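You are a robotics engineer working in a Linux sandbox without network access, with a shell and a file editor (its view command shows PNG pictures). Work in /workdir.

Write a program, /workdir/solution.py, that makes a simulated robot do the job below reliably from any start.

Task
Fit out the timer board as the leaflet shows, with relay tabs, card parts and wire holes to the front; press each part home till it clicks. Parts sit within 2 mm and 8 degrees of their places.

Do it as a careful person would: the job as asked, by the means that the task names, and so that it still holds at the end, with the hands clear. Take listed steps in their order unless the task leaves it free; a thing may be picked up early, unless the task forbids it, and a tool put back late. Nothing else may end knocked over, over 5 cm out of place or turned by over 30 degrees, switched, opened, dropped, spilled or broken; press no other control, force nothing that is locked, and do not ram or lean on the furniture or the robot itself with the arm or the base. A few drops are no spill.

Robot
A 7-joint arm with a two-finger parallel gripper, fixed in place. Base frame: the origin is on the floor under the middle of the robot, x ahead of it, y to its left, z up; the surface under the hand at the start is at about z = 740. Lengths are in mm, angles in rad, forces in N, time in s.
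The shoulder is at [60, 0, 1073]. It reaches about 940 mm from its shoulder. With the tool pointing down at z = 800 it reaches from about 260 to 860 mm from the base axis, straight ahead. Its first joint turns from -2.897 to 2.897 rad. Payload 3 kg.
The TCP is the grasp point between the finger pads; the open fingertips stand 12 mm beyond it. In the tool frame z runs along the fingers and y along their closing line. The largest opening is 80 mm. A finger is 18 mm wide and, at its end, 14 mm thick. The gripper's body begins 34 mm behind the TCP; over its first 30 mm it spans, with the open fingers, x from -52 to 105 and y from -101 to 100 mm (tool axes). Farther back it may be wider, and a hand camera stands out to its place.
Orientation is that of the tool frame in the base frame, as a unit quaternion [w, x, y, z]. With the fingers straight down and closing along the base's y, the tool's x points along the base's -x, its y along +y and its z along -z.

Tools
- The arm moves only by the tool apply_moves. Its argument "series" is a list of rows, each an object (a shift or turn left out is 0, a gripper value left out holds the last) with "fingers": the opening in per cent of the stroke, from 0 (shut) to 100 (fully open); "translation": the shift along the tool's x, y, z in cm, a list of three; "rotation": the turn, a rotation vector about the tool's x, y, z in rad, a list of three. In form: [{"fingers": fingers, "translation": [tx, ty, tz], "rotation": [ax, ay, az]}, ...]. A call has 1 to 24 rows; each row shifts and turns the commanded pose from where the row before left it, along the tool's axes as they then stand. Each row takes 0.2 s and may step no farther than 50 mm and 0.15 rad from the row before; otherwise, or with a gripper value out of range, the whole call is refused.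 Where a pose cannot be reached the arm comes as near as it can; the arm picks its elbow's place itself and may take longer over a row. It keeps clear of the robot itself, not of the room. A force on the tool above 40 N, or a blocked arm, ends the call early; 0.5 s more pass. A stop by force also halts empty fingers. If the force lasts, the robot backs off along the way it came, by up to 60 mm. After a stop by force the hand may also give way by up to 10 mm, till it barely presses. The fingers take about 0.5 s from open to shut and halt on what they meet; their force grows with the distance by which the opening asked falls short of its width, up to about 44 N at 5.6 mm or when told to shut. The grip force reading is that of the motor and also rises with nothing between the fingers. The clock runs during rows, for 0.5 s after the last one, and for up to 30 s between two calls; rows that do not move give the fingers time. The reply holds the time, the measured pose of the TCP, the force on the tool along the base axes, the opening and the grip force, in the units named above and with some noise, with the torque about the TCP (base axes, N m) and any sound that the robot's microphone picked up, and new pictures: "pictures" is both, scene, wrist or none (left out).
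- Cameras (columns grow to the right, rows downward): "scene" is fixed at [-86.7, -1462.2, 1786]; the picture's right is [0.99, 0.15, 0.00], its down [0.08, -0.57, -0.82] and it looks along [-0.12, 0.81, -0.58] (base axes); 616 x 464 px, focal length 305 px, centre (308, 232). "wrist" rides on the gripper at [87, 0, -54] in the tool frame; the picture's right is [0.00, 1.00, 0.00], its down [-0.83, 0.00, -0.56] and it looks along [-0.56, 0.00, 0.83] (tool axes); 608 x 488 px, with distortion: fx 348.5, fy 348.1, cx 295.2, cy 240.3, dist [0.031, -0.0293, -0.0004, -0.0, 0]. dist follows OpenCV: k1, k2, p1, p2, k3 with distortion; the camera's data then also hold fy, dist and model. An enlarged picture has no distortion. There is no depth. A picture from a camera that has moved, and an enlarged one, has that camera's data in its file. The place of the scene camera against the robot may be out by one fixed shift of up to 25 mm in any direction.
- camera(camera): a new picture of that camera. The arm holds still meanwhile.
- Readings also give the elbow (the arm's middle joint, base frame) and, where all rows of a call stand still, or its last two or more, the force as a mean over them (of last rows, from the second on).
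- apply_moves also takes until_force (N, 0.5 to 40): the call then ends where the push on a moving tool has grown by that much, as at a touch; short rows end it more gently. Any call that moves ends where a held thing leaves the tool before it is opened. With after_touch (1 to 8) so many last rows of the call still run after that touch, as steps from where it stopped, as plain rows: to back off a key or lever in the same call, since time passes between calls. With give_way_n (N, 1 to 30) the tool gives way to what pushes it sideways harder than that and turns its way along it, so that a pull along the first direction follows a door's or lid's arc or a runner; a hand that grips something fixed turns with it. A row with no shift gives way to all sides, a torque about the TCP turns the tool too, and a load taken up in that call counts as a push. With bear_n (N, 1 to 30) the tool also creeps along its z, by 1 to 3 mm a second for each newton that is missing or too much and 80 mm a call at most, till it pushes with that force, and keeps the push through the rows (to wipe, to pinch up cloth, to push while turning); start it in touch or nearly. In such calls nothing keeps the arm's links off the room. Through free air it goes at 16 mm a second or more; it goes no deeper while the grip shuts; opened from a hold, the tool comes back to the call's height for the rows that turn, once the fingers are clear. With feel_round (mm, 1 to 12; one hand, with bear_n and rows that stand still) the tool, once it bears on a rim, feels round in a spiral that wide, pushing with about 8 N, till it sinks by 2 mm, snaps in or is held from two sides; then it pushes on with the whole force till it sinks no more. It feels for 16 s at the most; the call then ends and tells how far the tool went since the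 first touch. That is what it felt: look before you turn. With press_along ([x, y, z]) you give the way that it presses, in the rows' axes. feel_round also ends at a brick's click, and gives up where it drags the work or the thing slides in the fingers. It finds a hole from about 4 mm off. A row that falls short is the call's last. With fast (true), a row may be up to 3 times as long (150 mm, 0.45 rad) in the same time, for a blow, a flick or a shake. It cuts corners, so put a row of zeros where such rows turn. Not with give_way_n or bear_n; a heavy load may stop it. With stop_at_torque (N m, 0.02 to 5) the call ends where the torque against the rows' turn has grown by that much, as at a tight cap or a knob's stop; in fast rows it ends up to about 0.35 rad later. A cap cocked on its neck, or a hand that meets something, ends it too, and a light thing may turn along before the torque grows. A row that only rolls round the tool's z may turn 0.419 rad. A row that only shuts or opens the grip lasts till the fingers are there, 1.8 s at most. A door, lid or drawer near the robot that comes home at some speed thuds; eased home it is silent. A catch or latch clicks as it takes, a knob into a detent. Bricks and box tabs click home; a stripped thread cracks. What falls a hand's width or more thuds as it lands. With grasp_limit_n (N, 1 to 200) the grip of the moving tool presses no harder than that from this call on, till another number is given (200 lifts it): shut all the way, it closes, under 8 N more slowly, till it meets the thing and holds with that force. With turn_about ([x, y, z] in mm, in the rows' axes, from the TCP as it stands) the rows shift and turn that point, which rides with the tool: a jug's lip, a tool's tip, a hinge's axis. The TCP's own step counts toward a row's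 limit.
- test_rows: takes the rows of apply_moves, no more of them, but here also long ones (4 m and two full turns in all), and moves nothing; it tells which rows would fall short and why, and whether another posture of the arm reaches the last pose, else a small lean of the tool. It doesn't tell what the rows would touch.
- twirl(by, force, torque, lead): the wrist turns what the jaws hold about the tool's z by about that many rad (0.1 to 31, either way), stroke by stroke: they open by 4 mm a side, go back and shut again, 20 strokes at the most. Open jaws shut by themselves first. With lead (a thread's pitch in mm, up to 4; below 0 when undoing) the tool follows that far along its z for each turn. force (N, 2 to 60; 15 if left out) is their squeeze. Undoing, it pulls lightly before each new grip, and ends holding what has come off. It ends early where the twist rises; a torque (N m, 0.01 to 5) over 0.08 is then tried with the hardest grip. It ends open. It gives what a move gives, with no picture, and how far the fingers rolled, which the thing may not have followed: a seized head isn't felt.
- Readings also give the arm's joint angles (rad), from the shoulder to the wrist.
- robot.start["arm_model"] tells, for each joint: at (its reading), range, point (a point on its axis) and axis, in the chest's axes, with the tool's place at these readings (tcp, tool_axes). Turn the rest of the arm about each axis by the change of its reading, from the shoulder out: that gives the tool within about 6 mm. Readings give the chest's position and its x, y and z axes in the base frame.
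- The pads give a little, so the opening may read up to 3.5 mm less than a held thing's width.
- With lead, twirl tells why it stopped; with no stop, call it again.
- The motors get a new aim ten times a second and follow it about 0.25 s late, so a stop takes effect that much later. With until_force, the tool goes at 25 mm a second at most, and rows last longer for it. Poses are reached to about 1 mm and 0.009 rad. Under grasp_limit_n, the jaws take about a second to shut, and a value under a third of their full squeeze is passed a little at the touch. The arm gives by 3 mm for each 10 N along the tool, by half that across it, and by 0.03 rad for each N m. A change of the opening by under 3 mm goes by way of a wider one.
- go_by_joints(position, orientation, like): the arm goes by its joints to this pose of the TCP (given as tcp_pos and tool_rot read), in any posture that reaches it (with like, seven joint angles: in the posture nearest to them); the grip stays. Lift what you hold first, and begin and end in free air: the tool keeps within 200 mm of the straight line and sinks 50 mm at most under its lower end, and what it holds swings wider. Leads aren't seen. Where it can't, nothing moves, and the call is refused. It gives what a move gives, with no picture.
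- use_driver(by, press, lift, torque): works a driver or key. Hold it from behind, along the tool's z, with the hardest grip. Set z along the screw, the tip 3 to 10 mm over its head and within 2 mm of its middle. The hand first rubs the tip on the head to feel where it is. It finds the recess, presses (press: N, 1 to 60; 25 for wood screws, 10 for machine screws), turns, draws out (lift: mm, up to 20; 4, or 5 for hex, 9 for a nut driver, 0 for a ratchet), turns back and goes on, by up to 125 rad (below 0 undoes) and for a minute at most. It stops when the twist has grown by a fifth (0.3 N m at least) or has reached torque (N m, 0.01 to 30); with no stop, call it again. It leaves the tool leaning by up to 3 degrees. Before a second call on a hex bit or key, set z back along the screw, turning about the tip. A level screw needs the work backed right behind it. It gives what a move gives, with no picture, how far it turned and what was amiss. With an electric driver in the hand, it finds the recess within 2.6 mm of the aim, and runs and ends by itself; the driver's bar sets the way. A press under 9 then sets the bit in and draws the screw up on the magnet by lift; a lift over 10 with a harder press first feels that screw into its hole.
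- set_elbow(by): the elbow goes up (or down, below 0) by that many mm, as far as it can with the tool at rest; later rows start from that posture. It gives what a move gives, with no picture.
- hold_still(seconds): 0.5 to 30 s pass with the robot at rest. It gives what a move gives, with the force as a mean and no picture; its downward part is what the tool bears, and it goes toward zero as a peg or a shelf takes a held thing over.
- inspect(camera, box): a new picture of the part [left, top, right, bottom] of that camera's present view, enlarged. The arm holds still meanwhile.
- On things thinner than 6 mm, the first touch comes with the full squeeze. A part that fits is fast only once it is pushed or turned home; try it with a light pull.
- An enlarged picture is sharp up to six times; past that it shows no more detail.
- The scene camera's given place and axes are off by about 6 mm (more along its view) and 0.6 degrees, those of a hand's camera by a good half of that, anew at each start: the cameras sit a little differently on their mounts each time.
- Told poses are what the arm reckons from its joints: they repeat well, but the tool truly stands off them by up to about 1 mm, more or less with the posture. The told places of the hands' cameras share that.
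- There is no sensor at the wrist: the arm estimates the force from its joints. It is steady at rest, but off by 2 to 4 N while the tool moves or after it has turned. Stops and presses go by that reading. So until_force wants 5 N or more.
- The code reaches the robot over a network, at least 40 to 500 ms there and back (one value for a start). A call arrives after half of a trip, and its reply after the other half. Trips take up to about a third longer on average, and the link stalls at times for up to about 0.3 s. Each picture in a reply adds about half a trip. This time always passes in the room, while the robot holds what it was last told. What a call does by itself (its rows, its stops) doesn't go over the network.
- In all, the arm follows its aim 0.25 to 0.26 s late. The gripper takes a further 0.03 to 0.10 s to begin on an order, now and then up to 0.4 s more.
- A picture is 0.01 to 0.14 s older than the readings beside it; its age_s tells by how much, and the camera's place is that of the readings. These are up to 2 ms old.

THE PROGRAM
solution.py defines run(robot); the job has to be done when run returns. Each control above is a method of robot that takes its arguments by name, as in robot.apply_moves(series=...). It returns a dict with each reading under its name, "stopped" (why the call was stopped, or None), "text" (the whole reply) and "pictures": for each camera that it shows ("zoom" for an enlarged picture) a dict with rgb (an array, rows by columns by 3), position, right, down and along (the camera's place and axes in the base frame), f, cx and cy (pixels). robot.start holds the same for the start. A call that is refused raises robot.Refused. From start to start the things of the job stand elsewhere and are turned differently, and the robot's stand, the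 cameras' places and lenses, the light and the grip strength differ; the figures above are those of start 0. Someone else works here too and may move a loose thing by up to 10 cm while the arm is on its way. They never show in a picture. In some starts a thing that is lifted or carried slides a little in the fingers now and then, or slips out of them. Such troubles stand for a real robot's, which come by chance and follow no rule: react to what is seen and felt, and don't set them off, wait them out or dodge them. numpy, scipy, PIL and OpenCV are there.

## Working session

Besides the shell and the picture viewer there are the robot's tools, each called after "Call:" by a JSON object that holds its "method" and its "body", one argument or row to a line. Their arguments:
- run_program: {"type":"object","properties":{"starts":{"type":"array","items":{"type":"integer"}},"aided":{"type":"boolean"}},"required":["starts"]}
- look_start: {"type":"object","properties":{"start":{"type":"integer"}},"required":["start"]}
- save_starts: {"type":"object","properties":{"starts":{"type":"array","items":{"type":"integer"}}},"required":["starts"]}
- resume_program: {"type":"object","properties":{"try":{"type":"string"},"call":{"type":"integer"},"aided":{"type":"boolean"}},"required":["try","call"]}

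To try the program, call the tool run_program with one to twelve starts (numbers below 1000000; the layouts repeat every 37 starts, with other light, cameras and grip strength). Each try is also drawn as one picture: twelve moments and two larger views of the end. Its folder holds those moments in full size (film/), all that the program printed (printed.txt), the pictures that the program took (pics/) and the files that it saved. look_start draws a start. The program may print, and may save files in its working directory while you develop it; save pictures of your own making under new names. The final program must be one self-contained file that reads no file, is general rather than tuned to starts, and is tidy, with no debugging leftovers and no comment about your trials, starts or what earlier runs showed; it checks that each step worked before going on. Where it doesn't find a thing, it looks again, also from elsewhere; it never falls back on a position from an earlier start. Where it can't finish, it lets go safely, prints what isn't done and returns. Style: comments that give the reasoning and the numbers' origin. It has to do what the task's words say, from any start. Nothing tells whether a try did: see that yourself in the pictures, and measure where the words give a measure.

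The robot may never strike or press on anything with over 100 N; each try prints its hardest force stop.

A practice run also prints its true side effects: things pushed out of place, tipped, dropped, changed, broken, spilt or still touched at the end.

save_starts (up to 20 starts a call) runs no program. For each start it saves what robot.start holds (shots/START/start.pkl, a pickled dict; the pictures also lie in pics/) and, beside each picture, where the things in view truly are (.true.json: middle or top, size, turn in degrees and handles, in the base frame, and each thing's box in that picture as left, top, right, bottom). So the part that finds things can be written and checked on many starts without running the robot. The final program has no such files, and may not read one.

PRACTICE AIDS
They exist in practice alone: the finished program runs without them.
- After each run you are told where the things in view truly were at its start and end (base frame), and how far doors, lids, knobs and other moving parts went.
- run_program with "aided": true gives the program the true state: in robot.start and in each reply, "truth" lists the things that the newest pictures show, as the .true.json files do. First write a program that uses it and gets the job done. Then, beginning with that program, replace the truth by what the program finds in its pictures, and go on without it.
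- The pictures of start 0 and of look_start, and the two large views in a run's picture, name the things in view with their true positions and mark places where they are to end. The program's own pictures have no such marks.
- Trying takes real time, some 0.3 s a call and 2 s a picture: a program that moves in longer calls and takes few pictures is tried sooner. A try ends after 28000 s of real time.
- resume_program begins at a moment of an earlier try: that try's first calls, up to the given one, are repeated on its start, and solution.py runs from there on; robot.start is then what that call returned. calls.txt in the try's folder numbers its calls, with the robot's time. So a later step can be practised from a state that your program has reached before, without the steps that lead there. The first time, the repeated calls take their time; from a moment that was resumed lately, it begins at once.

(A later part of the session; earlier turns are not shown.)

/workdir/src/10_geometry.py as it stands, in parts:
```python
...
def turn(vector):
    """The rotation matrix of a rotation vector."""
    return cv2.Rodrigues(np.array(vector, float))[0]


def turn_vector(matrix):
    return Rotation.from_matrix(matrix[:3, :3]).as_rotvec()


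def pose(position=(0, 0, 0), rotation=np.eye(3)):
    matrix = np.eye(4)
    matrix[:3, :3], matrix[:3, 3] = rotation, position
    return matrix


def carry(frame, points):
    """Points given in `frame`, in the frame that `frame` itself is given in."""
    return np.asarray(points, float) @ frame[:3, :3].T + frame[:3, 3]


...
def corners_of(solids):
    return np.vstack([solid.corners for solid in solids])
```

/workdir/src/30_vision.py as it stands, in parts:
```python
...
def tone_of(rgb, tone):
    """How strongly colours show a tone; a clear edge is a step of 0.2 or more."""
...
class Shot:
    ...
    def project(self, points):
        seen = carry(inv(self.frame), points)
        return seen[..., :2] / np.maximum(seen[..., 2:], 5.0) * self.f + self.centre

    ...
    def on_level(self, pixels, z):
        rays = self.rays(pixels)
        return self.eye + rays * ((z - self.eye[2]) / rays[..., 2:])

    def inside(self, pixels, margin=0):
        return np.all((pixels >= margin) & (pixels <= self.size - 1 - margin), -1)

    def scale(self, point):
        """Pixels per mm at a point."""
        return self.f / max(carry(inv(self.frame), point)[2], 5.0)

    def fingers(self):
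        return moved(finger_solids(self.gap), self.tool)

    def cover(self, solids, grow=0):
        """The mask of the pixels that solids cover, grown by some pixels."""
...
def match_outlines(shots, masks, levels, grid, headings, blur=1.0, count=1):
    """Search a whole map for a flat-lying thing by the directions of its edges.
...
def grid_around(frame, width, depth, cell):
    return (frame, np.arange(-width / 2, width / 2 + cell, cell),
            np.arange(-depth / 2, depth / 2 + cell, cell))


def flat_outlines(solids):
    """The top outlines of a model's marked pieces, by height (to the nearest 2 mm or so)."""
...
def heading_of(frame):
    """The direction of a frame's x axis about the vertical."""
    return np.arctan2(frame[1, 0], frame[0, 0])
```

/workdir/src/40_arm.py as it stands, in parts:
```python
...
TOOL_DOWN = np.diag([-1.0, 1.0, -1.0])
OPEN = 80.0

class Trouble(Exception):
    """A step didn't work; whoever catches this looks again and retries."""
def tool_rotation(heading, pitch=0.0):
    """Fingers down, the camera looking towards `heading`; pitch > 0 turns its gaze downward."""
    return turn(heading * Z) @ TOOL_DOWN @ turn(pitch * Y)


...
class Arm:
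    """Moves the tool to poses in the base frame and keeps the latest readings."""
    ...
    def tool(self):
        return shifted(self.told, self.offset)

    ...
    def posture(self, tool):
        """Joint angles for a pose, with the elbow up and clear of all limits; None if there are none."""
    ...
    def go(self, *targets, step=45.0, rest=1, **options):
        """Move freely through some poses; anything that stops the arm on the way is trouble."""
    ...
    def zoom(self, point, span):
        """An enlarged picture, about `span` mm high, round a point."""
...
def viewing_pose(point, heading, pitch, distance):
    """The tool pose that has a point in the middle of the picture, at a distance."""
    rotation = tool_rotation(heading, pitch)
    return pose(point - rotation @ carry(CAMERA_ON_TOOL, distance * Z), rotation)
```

```bash
cd /workdir; cat > src/50_bench.py <<'E'
# ---------------------------------------------------------------------------------------------
# Finding the board, calibrating the camera on it, and finding the leaflet
# ---------------------------------------------------------------------------------------------
def nudged(frame, values):
    """A pose shifted by values[:3] and turned about its own origin by values[3:6] (base axes)."""
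    return pose(frame[:3, 3] + values[:3], turn(values[3:6]) @ frame[:3, :3])


def match_board(shot, centre, size, cell, headings):
    green = np.uint8(tone_of(shot.rgb, "green") > 0.1)
    near_green = cv2.dilate(green, np.ones((int(14 * shot.scale(centre)) + 3,) * 2)) > 0
    return match_outlines([shot], [near_green & ~shot.cover(shot.fingers(), 8)], flat_outlines(BOARD),
                          grid_around(pose(centre), size, size, cell), headings)[0]


def find_board(arm):
    """Look from where the hand is, then further and further to both sides."""
    first = np.arctan2(arm.tool[1, 3], arm.tool[0, 3])
    for side in (None, 0.5, -0.5, 1.0, -1.0, 0.0, 1.5, -1.5):
        if side is not None:
            now = np.arctan2(arm.tool[1, 3], arm.tool[0, 3])
            arc = np.linspace(now, np.clip(first + side, -1.9, 1.9), 4)[1:]
            arm.go(*[pose((480 * np.cos(a), 480 * np.sin(a), BENCH_Z + 330), tool_rotation(a, 0.15))
                     for a in arc], picture=True)
        centre = arm.shot.on_level(arm.shot.centre, BENCH_Z) * (1, 1, 0) + BENCH_Z * Z
        facing = np.arctan2(centre[1], centre[0]) - np.pi / 2
        score, board = match_board(arm.shot, centre, 900, 2.5, facing + np.radians(np.arange(-90, 91, 3)))
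        if score > 0.27:                # a board in view scores over 0.3, anything else under 0.2
            return board
    raise Trouble("the board is nowhere to be seen")


def calibrate(camera, shots, board):
    """Find the camera's true mount and lens, and the board's pose, from several views of it."""
    marks = corners_of([solid for solid in BOARD if solid.tone])
    sightings = []
    for shot in shots:
        # Each view is first matched by itself, as the told camera is several mm off.
        score, rough = match_board(shot, board[:3, 3], 360, 2.0,
                                   heading_of(board) + np.radians(np.arange(-4, 4.1, 2)))
        values, share = fit([shot], BOARD, lambda v, _: nudged(rough, v), [5, 5, 10, 0.01, 0.01, 0.03],
                            (4, 3, 2, 1, 1))
        if score > 0.2 and share > 0.4:
            pixels = shot.project(carry(nudged(rough, values), marks))
            seen = shot.inside(pixels)
            sightings.append((shot, marks[seen], pixels[seen]))
    if len(sightings) < 5:
        raise Trouble("too few clear views of the board to calibrate the camera")

    def place(values, _=None):
        camera.mount, camera.lens = nudged(np.eye(4), values), 1 + values[6]
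        return nudged(board, np.r_[values[7:10], 0, 0, values[10]])

    def misses(values):
        frame = place(values)
        return np.concatenate([(shot.project(carry(frame, points)) - pixels).ravel()
                               for shot, points, pixels in sightings])

    spread = np.array([6, 6, 6, 0.01, 0.01, 0.01, 0.005, 20, 20, 10, 0.05])
    values = least_squares(misses, np.zeros(11), x_scale=spread, loss="soft_l1").x
    values, share = fit([shot for shot, _, _ in sightings], BOARD, place, spread, (2, 1, 0.7, 0.5, 0.7),
                        start=values)
    if share < 0.5:
        raise Trouble("the board's outlines don't fit the pictures")
    return place(values)


def measure_colour_cast(camera, shots, board):
    """The bench between the board and its neighbours is plain grey."""
    spots = carry(board, [(x, y, 0) for x in (-160, 155) for y in range(-90, 60, 6)])
    colours = []
    for shot in shots:
        pixels = shot.project(spots)
        columns, rows = np.int32(pixels[shot.inside(pixels, 2)]).T
        colours.append(shot.raw[rows, columns] + 1.0)
    colours = np.vstack(colours)
    camera.gains = np.float32(np.median(colours.mean(1, keepdims=True) / colours, 0))


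def find_leaflet(shots, board):
    """The leaflet's pose: a coarse search for its bright foot and side edges, then a fit."""
    rim = [(x, 0, 1.5) for x in range(-195, 200, 15)]
    inward = [(0, 5, 7)] * len(rim)
    for side in (-1, 1):
        rim += [(210 * side, 190 * s, 265 * s) for s in np.linspace(0.03, 0.5, 8)]
        inward += [(-6 * side, 0, 0)] * 8
    rim, inward = np.array(rim, float), np.array(inward, float)
    offsets = np.array([(x, y, 0) for x in range(-200, 201, 5) for y in range(80, 240, 4)])
    lights = [cv2.GaussianBlur(tone_of(shot.rgb, "light"), (0, 0), 1.5) for shot in shots]
    best = (-np.inf, None)
    for heading in np.radians(np.arange(-16, 17, 2)):
        facing, score = turn(heading * Z), 0
        for shot, light in zip(shots, lights):
            pixels = [np.float32(shot.project(carry(board, offsets[:, None] + points @ facing.T)))
                      for points in (rim + inward, rim - inward * (1, 1, 0))]
            inner, outer = (cv2.remap(light, p[..., 0], p[..., 1], cv2.INTER_LINEAR) for p in pixels)
            score = score + np.sum((inner - outer).clip(-0.2, 0.2) * shot.inside(pixels[0], 2)
                                   * shot.inside(pixels[1], 2), 1)
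        best = max(best, (score.max(), board @ pose(offsets[score.argmax()], facing)), key=lambda b: b[0])
    values, _ = fit(shots, [LEAFLET], lambda v, _: nudged(best[1], np.r_[v[:2], 0, 0, 0, v[2]]),
                    [10, 10, 0.05], (7, 5, 3, 3))
    return nudged(best[1], np.r_[values[:2], 0, 0, 0, values[2]])
E
sed -i 's/^OPEN = 80.0/OPEN = 80.0\nBENCH_Z = 740.0                         # roughly, from the description; calibration measures it/' src/40_arm.py
cat > dev/rec.py <<'E'
import pickle as _pickle, time as _time
class Recorder:
    def __init__(s,robot): s._r=robot; s.start=robot.start; s.Refused=robot.Refused; s.log=[('start',{},s._pack(robot.start))]; s.tag=None
    def _pack(s,r):
        r=dict(r); r['pictures']={k:{**p,'rgb':cv2.imencode('.jpg',np.ascontiguousarray(p['rgb']),[cv2.IMWRITE_JPEG_QUALITY,97,cv2.IMWRITE_JPEG_SAMPLING_FACTOR,cv2.IMWRITE_JPEG_SAMPLING_FACTOR_444])[1]} for k,p in (r.get('pictures') or {}).items() if k!='scene'}
        r['tag']=getattr(s,'__dict__').get('tag'); return r
    def __getattr__(s,n):
        def f(**k):
            r=getattr(s._r,n)(**k); s.log.append((n,k,s._pack(r))); return r
        return f
    def save(s): _pickle.dump(s.log,open('log.pkl','wb'))
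E
cat > dev/collect.py <<'E'
def run(robot):
    robot=Recorder(robot)
    try: collect(robot)
    finally: robot.save()
def collect(robot):
    arm=Arm(robot); t=_time.process_time()
    board=find_board(arm); ahead=heading_of(board)+np.pi/2; survey=[]; close=[]; things={}
    def note():
        for x in robot.log[-1][2].get('truth',[]): things[(x['name'],tuple(np.round(np.array(x['centre'])/3)))]=x
    robot.tag='survey'
    for x in (-270,0,270):
        arm.go(viewing_pose(carry(board,(x,-35,0)),ahead,0.35,400),picture=True); survey.append(arm.shot); note()
    robot.tag='cal'
    for h,p,d in ((-1.3,0.35,240),(-0.7,-0.1,230),(0,0.5,220),(0,-0.3,240),(0.7,0.1,200),(1.5,0.35,240)):
        arm.go(viewing_pose(carry(board,(0,-5,25)),ahead+h,p,d),picture=True); close.append(arm.shot); note()
    measure_colour_cast(arm.camera,survey,board)
    board=calibrate(arm.camera,survey+close,board)
    leaf=find_leaflet(survey,board); L=inv(board)@leaf
    print('mount',arm.camera.mount[:3,3].round(2),turn_vector(arm.camera.mount).round(4),round(arm.camera.lens,4),arm.camera.gains.round(2),'board',board[:3,3].round(2),np.degrees(heading_of(board)).round(2),'leaf',L[:2,3].round(),np.degrees(heading_of(L)).round(1),'cpu',round(_time.process_time()-t))
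    T=[x for x in things.values() if any(k in x['name'] for k in('pin','term','sink','yellow'))]
    T.sort(key=lambda x:-carry(inv(board),x['centre'])[0])
    for i,x in enumerate(T):
        P=np.array(x['centre']); az=np.arctan2(P[1],P[0]); far=norm(P[:2])>800
        for j,h in enumerate((-0.6,0.6)[::1 if i%2 else -1]):
            robot.tag=None
            v=viewing_pose(P,(ahead+az)/2+h,-0.2 if far else 0,215)
            if arm.posture(v) is None: print('no posture',x); continue
            arm.go(v); robot.tag=('close',i,j,x); arm.zoom(P,110 if 'sink' in x['name'] else 80)
    print(len(T),'things', arm.reply['joint angles'])
E
cat src/[1-5]*.py dev/rec.py dev/collect.py > solution.py
```

```text
(no output)
```

Call:
{"method": "run_program", "body": {
  "starts": [0,16,35,18],
  "aided": true
}}

```text
start 0: the program ran to its end; ended at 63 s after 37 calls; force stops 0; side effects: none; picture: runs/007_start0/film.png
truly, at the start (base frame, mm): finned heat sink middle [462.0, -125.0, 753.0], turned 29.0 degrees; orange push pin middle [561.0, 267.0, 751.0], turned -4.0 degrees; orange push pin middle [689.0, 44.0, 751.0], turned 135.0 degrees; red display card middle [600.0, 185.0, 770.0], turned -90.0 degrees; purple logic card middle [651.0, 185.0, 770.0], turned -90.0 degrees; cartridge fuse middle [657.0, -282.0, 756.0], turned -90.0 degrees; cartridge fuse middle [619.0, -282.0, 756.0], turned -90.0 degrees; blue relay middle [485.0, 142.0, 761.0], turned -124.0 degrees; yellow relay middle [440.0, -54.0, 761.0], turned -18.0 degrees; blue relay middle [487.0, 50.0, 761.0], turned -124.0 degrees; short terminal block middle [442.0, -219.0, 751.0], turned 95.0 degrees; medium terminal block middle [451.0, -266.0, 751.0], turned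 -112.0 degrees; long terminal block middle [658.0, -383.0, 751.0], turned 55.0 degrees; leaflet middle [830.0, -124.0, 873.0], turned -87.0 degrees
truly, at the end (base frame, mm): finned heat sink middle [462.0, -125.0, 753.0], turned 29.0 degrees; orange push pin middle [561.0, 267.0, 751.0], turned -4.0 degrees; red display card middle [600.0, 185.0, 770.0], turned -90.0 degrees; purple logic card middle [651.0, 185.0, 770.0], turned -90.0 degrees; blue relay middle [485.0, 142.0, 761.0], turned -124.0 degrees; yellow relay middle [440.0, -54.0, 761.0], turned -18.0 degrees; blue relay middle [487.0, 50.0, 761.0], turned -124.0 degrees
mount [-4.58  1.14 -8.09] [0.0015 0.0012 0.0051] 1.0013 [1.03 1.   0.97] board [606.83 -49.61 740.06] -89.96 leaf [ 79. 130.] 2.5 cpu 8
7 things [0.335, 0.304, 0.199, 2.236, -0.105, 0.613, 0.986]

start 16: the program ran to its end; ended at 78 s after 38 calls; force stops 0; side effects: none; picture: runs/007_start16/film.png
truly, at the start (base frame, mm): finned heat sink middle [698.0, 340.0, 753.0], turned 113.0 degrees; red display card middle [258.0, 591.0, 770.0], turned -45.0 degrees; purple logic card middle [294.0, 627.0, 770.0], turned -45.0 degrees; cartridge fuse middle [629.0, 301.0, 756.0], turned -45.0 degrees; cartridge fuse middle [602.0, 274.0, 756.0], turned -45.0 degrees; blue relay middle [225.0, 472.0, 761.0], turned -25.0 degrees; yellow relay middle [392.0, 328.0, 761.0], turned 18.0 degrees; blue relay middle [294.0, 373.0, 761.0], turned -24.0 degrees; short terminal block middle [591.0, 365.0, 751.0], turned -142.0 degrees; medium terminal block middle [443.0, 226.0, 751.0], turned 86.0 degrees; long terminal block middle [542.0, 298.0, 754.0], turned -27.0 degrees; red trackball ball middle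 [628.0, 135.0, 764.0], turned 44.0 degrees; small white dish middle [628.0, 135.0, 750.0], turned 44.0 degrees; teal t-shirt middle [786.0, -38.0, 784.0], its own corners (two of the hem, then the upper outer ends) [[725.0, -110.0, 743.0], [780.0, -18.0, 742.0], [818.0, -183.0, 752.0], [695.0, -44.0, 741.0]], the middle of its top edge [886.0, 17.0, 744.0], 12% lying open
truly, at the end (base frame, mm): finned heat sink middle [698.0, 340.0, 753.0], turned 113.0 degrees; orange push pin middle [111.0, 555.0, 751.0], turned -50.0 degrees; red display card middle [258.0, 591.0, 770.0], turned -45.0 degrees; purple logic card middle [294.0, 627.0, 770.0], turned -45.0 degrees; blue relay middle [225.0, 472.0, 761.0], turned -25.0 degrees; blue relay middle [294.0, 373.0, 761.0], turned -24.0 degrees
mount [-0.95 -3.82  4.24] [ 0.0055  0.0001 -0.0003] 0.9997 [0.94 0.98 1.09] board [428.42 429.5  740.21] -45.06 leaf [57. 83.] -1.7 cpu 10
7 things [1.07, 0.314, 0.45, 2.257, -0.236, 0.613, 1.227]

start 35: the program ran to its end; ended at 69 s after 37 calls; force stops 0; side effects: none; picture: runs/007_start35/film.png
truly, at the start (base frame, mm): finned heat sink middle [519.0, 236.0, 753.0], turned -175.0 degrees; orange push pin middle [362.0, 533.0, 756.0], turned 89.0 degrees; red display card middle [364.0, 555.0, 770.0], turned -45.0 degrees; purple logic card middle [400.0, 591.0, 770.0], turned -45.0 degrees; cartridge fuse middle [735.0, 265.0, 756.0], turned -45.0 degrees; cartridge fuse middle [708.0, 238.0, 756.0], turned -45.0 degrees; blue relay middle [371.0, 433.0, 761.0], turned -84.0 degrees; yellow relay middle [436.0, 313.0, 761.0], turned -12.0 degrees; blue relay middle [397.0, 386.0, 761.0], turned -70.0 degrees; short terminal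 block middle [793.0, 229.0, 746.0], turned 48.0 degrees; medium terminal block middle [813.0, 262.0, 751.0], turned -32.0 degrees; long terminal block middle [702.0, 334.0, 751.0], turned 69.0 degrees; leaflet middle [710.0, 522.0, 873.0], turned -47.0 degrees
truly, at the end (base frame, mm): finned heat sink middle [519.0, 236.0, 753.0], turned -175.0 degrees; orange push pin middle [362.0, 533.0, 756.0], turned 89.0 degrees; orange push pin middle [290.0, 408.0, 751.0], turned 87.0 degrees; red display card middle [364.0, 555.0, 770.0], turned -45.0 degrees; purple logic card middle [400.0, 591.0, 770.0], turned -45.0 degrees; blue relay middle [371.0, 433.0, 761.0], turned -84.0 degrees; blue relay middle [397.0, 386.0, 761.0], turned -70.0 degrees; leaflet middle [710.0, 522.0, 873.0], turned -47.0 degrees
mount [0.78 0.99 0.88] [-0.0088 -0.0039 -0.0064] 1.0015 [0.94 0.98 1.1 ] board [534.67 394.22 739.9 ] -45.01 leaf [30. 84.] -1.9 cpu 8
7 things [1.105, 0.384, -0.009, 2.08, 0.003, 0.674, 0.819]

start 18: the program ran to its end; ended at 68 s after 37 calls; force stops 0; side effects: none; picture: runs/007_start18/film.png
truly, at the start (base frame, mm): finned heat sink middle [591.0, 128.0, 753.0], turned 34.0 degrees; orange push pin middle [447.0, 440.0, 751.0], turned 46.0 degrees; orange push pin middle [404.0, 468.0, 756.0], turned -120.0 degrees; red display card middle [435.0, 484.0, 770.0], turned -45.0 degrees; purple logic card middle [471.0, 521.0, 770.0], turned -45.0 degrees; cartridge fuse middle [805.0, 194.0, 756.0], turned -45.0 degrees; cartridge fuse middle [779.0, 168.0, 756.0], turned -45.0 degrees; blue relay middle [409.0, 289.0, 761.0], turned -67.0 degrees; yellow relay middle [512.0, 185.0, 761.0], turned 161.0 degrees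; blue relay middle [482.0, 253.0, 761.0], turned -75.0 degrees; short terminal block middle [836.0, 88.0, 751.0], turned 52.0 degrees; long terminal block middle [682.0, 163.0, 751.0], turned -89.0 degrees
truly, at the end (base frame, mm): finned heat sink middle [591.0, 128.0, 753.0], turned 34.0 degrees; orange push pin middle [447.0, 440.0, 751.0], turned 46.0 degrees; orange push pin middle [404.0, 468.0, 756.0], turned -120.0 degrees; red display card middle [435.0, 484.0, 770.0], turned -45.0 degrees; purple logic card middle [471.0, 521.0, 770.0], turned -45.0 degrees; blue relay middle [409.0, 289.0, 761.0], turned -67.0 degrees; yellow relay middle [512.0, 185.0, 761.0], turned 161.0 degrees; blue relay middle [482.0, 253.0, 761.0], turned -75.0 degrees; leaflet middle [728.0, 521.0, 873.0], turned -48.0 degrees
mount [0.99 0.84 4.14] [-0.0056 -0.0027  0.003 ] 1.0006 [0.97 0.99 1.05] board [606.71 323.33 740.16] -45.1 leaf [-59. 133.] -3.2 cpu 8
7 things [1.169, 0.314, -0.188, 2.201, 0.096, 0.639, 0.695]
```

```bash
cd /workdir; tail -n 3 $(ls -d runs/*|tail -4|sed 's/$/\/printed.txt/'); du -sh runs; df -h . | tail -1
```

```text
==> runs/007_start0/printed.txt <==
mount [-4.58  1.14 -8.09] [0.0015 0.0012 0.0051] 1.0013 [1.03 1.   0.97] board [606.83 -49.61 740.06] -89.96 leaf [ 79. 130.] 2.5 cpu 8
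7 things [0.335, 0.304, 0.199, 2.236, -0.105, 0.613, 0.986]

==> runs/007_start16/printed.txt <==
mount [-0.95 -3.82  4.24] [ 0.0055  0.0001 -0.0003] 0.9997 [0.94 0.98 1.09] board [428.42 429.5  740.21] -45.06 leaf [57. 83.] -1.7 cpu 10
7 things [1.07, 0.314, 0.45, 2.257, -0.236, 0.613, 1.227]

==> runs/007_start18/printed.txt <==
mount [0.99 0.84 4.14] [-0.0056 -0.0027  0.003 ] 1.0006 [0.97 0.99 1.05] board [606.71 323.33 740.16] -45.1 leaf [-59. 133.] -3.2 cpu 8
7 things [1.169, 0.314, -0.188, 2.201, 0.096, 0.639, 0.695]

==> runs/007_start35/printed.txt <==
mount [0.78 0.99 0.88] [-0.0088 -0.0039 -0.0064] 1.0015 [0.94 0.98 1.1 ] board [534.67 394.22 739.9 ] -45.01 leaf [30. 84.] -1.9 cpu 8
7 things [1.105, 0.384, -0.009, 2.08, 0.003, 0.674, 0.819]
219M	runs
/dev/vda        252G  1.7G   80G   3% /
```

```bash
cd /workdir; ls; ls src dev runs; wc -l src/*.py dev/*.py; cat py; cat src/10_geometry.py
```

```text
dev
pics
py
runs
shots
solution.py
src
start0
tmp
dev:
ba.py
base.py
collect.py
d1.py
d2.py
d3.py
dimfit.py
ortho.py
rec.py
sheet.py
t1.py

runs:
002_start1
004_start0
005_start0
006_start0
007_start0
007_start16
007_start18
007_start35

src:
10_geometry.py
20_models.py
30_vision.py
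40_arm.py
50_bench.py
  135 src/10_geometry.py
  129 src/20_models.py
  279 src/30_vision.py
  173 src/40_arm.py
  102 src/50_bench.py
   49 dev/ba.py
   47 dev/base.py
   29 dev/collect.py
   21 dev/d1.py
   34 dev/d2.py
   15 dev/d3.py
   49 dev/dimfit.py
   26 dev/ortho.py
   11 dev/rec.py
   13 dev/sheet.py
   17 dev/t1.py
 1129 total
#!/bin/bash
ulimit -v 2600000
export OMP_NUM_THREADS=1 OPENBLAS_NUM_THREADS=1
exec timeout ${T:-500} python3 "$@"
import itertools

import cv2
import numpy as np
from scipy.optimize import least_squares
from scipy.spatial import ConvexHull
from scipy.spatial.transform import Rotation

# ---------------------------------------------------------------------------------------------
# Geometry. Poses are 4 x 4 matrices, lengths are in mm and angles in rad.
# ---------------------------------------------------------------------------------------------
X, Y, Z = np.eye(3)
inv = np.linalg.inv
norm = np.linalg.norm


def turn(vector):
    """The rotation matrix of a rotation vector."""
    return cv2.Rodrigues(np.array(vector, float))[0]


def turn_vector(matrix):
    return Rotation.from_matrix(matrix[:3, :3]).as_rotvec()


def pose(position=(0, 0, 0), rotation=np.eye(3)):
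    matrix = np.eye(4)
    matrix[:3, :3], matrix[:3, 3] = rotation, position
    return matrix


def carry(frame, points):
    """Points given in `frame`, in the frame that `frame` itself is given in."""
    return np.asarray(points, float) @ frame[:3, :3].T + frame[:3, 3]


def shifted(frame, by):
    return pose(by) @ frame


def turned_about(point, vector):
    """The motion that turns by a rotation vector about a point."""
    return pose(point, turn(vector)) @ pose(-np.asarray(point, float))


def wrap(angle):
    return (angle + np.pi) % (2 * np.pi) - np.pi


def angle_between(a, b):
    return np.arctan2(norm(np.cross(a, b)), np.dot(a, b))


def swing(a, b):
    """The shortest rotation vector that takes direction a to direction b."""
    axis = np.cross(a, b)
    return axis / max(norm(axis), 1e-12) * angle_between(a, b)


class Solid:
    """A convex piece of a thing, or a flat mark on it (then it has a `facing`).

    `tone` tells how it stands out from what lies around it in a picture (None: not reliably).
    """

    def __init__(self, corners, tone=None, facing=None, opaque=True):
        self.corners, self.tone, self.facing = np.array(corners, float), tone, facing
        self.opaque = opaque and facing is None
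        if self.opaque:
            self.planes = np.unique(ConvexHull(self.corners).equations.round(6), axis=0)

    def moved(self, frame):
        """A copy in another frame."""
        copy = Solid(carry(frame, self.corners), self.tone, opaque=False)
        copy.opaque = self.opaque
        if self.facing is not None:
            copy.facing = frame[:3, :3] @ self.facing
        if self.opaque:
            copy.planes = self.planes @ inv(frame)
        return copy

    def entry(self, eye, points):
        """Where the rays from eye (0) through points (1) enter the piece; inf where they miss."""
        height = self.planes[:, :3] @ eye + self.planes[:, 3]
        rate = (points - eye) @ self.planes[:, :3].T
        at = -height / np.where(abs(rate) < 1e-9, 1e-9, rate)
        enter = np.where(rate < 0, at, 0).max(1)
        leave = np.where(rate >= 0, at, np.inf).min(1)
        return np.where(enter < leave, enter, np.inf)


def oblong(x, y, width, depth, radius=0.0):
    """The outline of a rectangle with rounded corners."""
    angles = np.linspace(0, np.pi / 2, 4) if radius else np.zeros(1)
    return np.array([(x + sx * (width / 2 - radius + radius * np.cos(a)),
                      y + sy * (depth / 2 - radius + radius * np.sin(a)))
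                     for sx in (-1, 1) for sy in (-1, 1) for a in angles])


def circle(x, y, diameter):
    angles = np.arange(24) * np.pi / 12
    return np.c_[x + diameter / 2 * np.cos(angles), y + diameter / 2 * np.sin(angles)]


def at_height(outline, z):
    return np.c_[outline, np.full(len(outline), z)]


def box(x, y, width, depth, foot, top, tone=None, radius=0.0, bevel=0.0, opaque=True):
    rings = [at_height(oblong(x, y, width, depth, radius), z) for z in (foot, top - bevel)]
    if bevel:
        inner = oblong(x, y, width - 2 * bevel, depth - 2 * bevel, max(radius - bevel, 0))
        rings.append(at_height(inner, top))
    return Solid(np.vstack(rings), tone, opaque=opaque)


def turned_piece(profile, tone=None, x=0, y=0):
    """A round piece about an upright axis, from (z, diameter) pairs."""
    return Solid(np.vstack([at_height(circle(x, y, d), z) for z, d in profile]), tone)


def top_mark(outline, z, tone):
    return Solid(at_height(outline, z), tone, facing=Z)


def front_mark(outline, y, tone):
    return Solid(at_height(outline, y)[:, [0, 2, 1]], tone, facing=-Y)


def moved(solids, frame):
    return [solid.moved(frame) for solid in solids]


def corners_of(solids):
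    return np.vstack([solid.corners for solid in solids])
```

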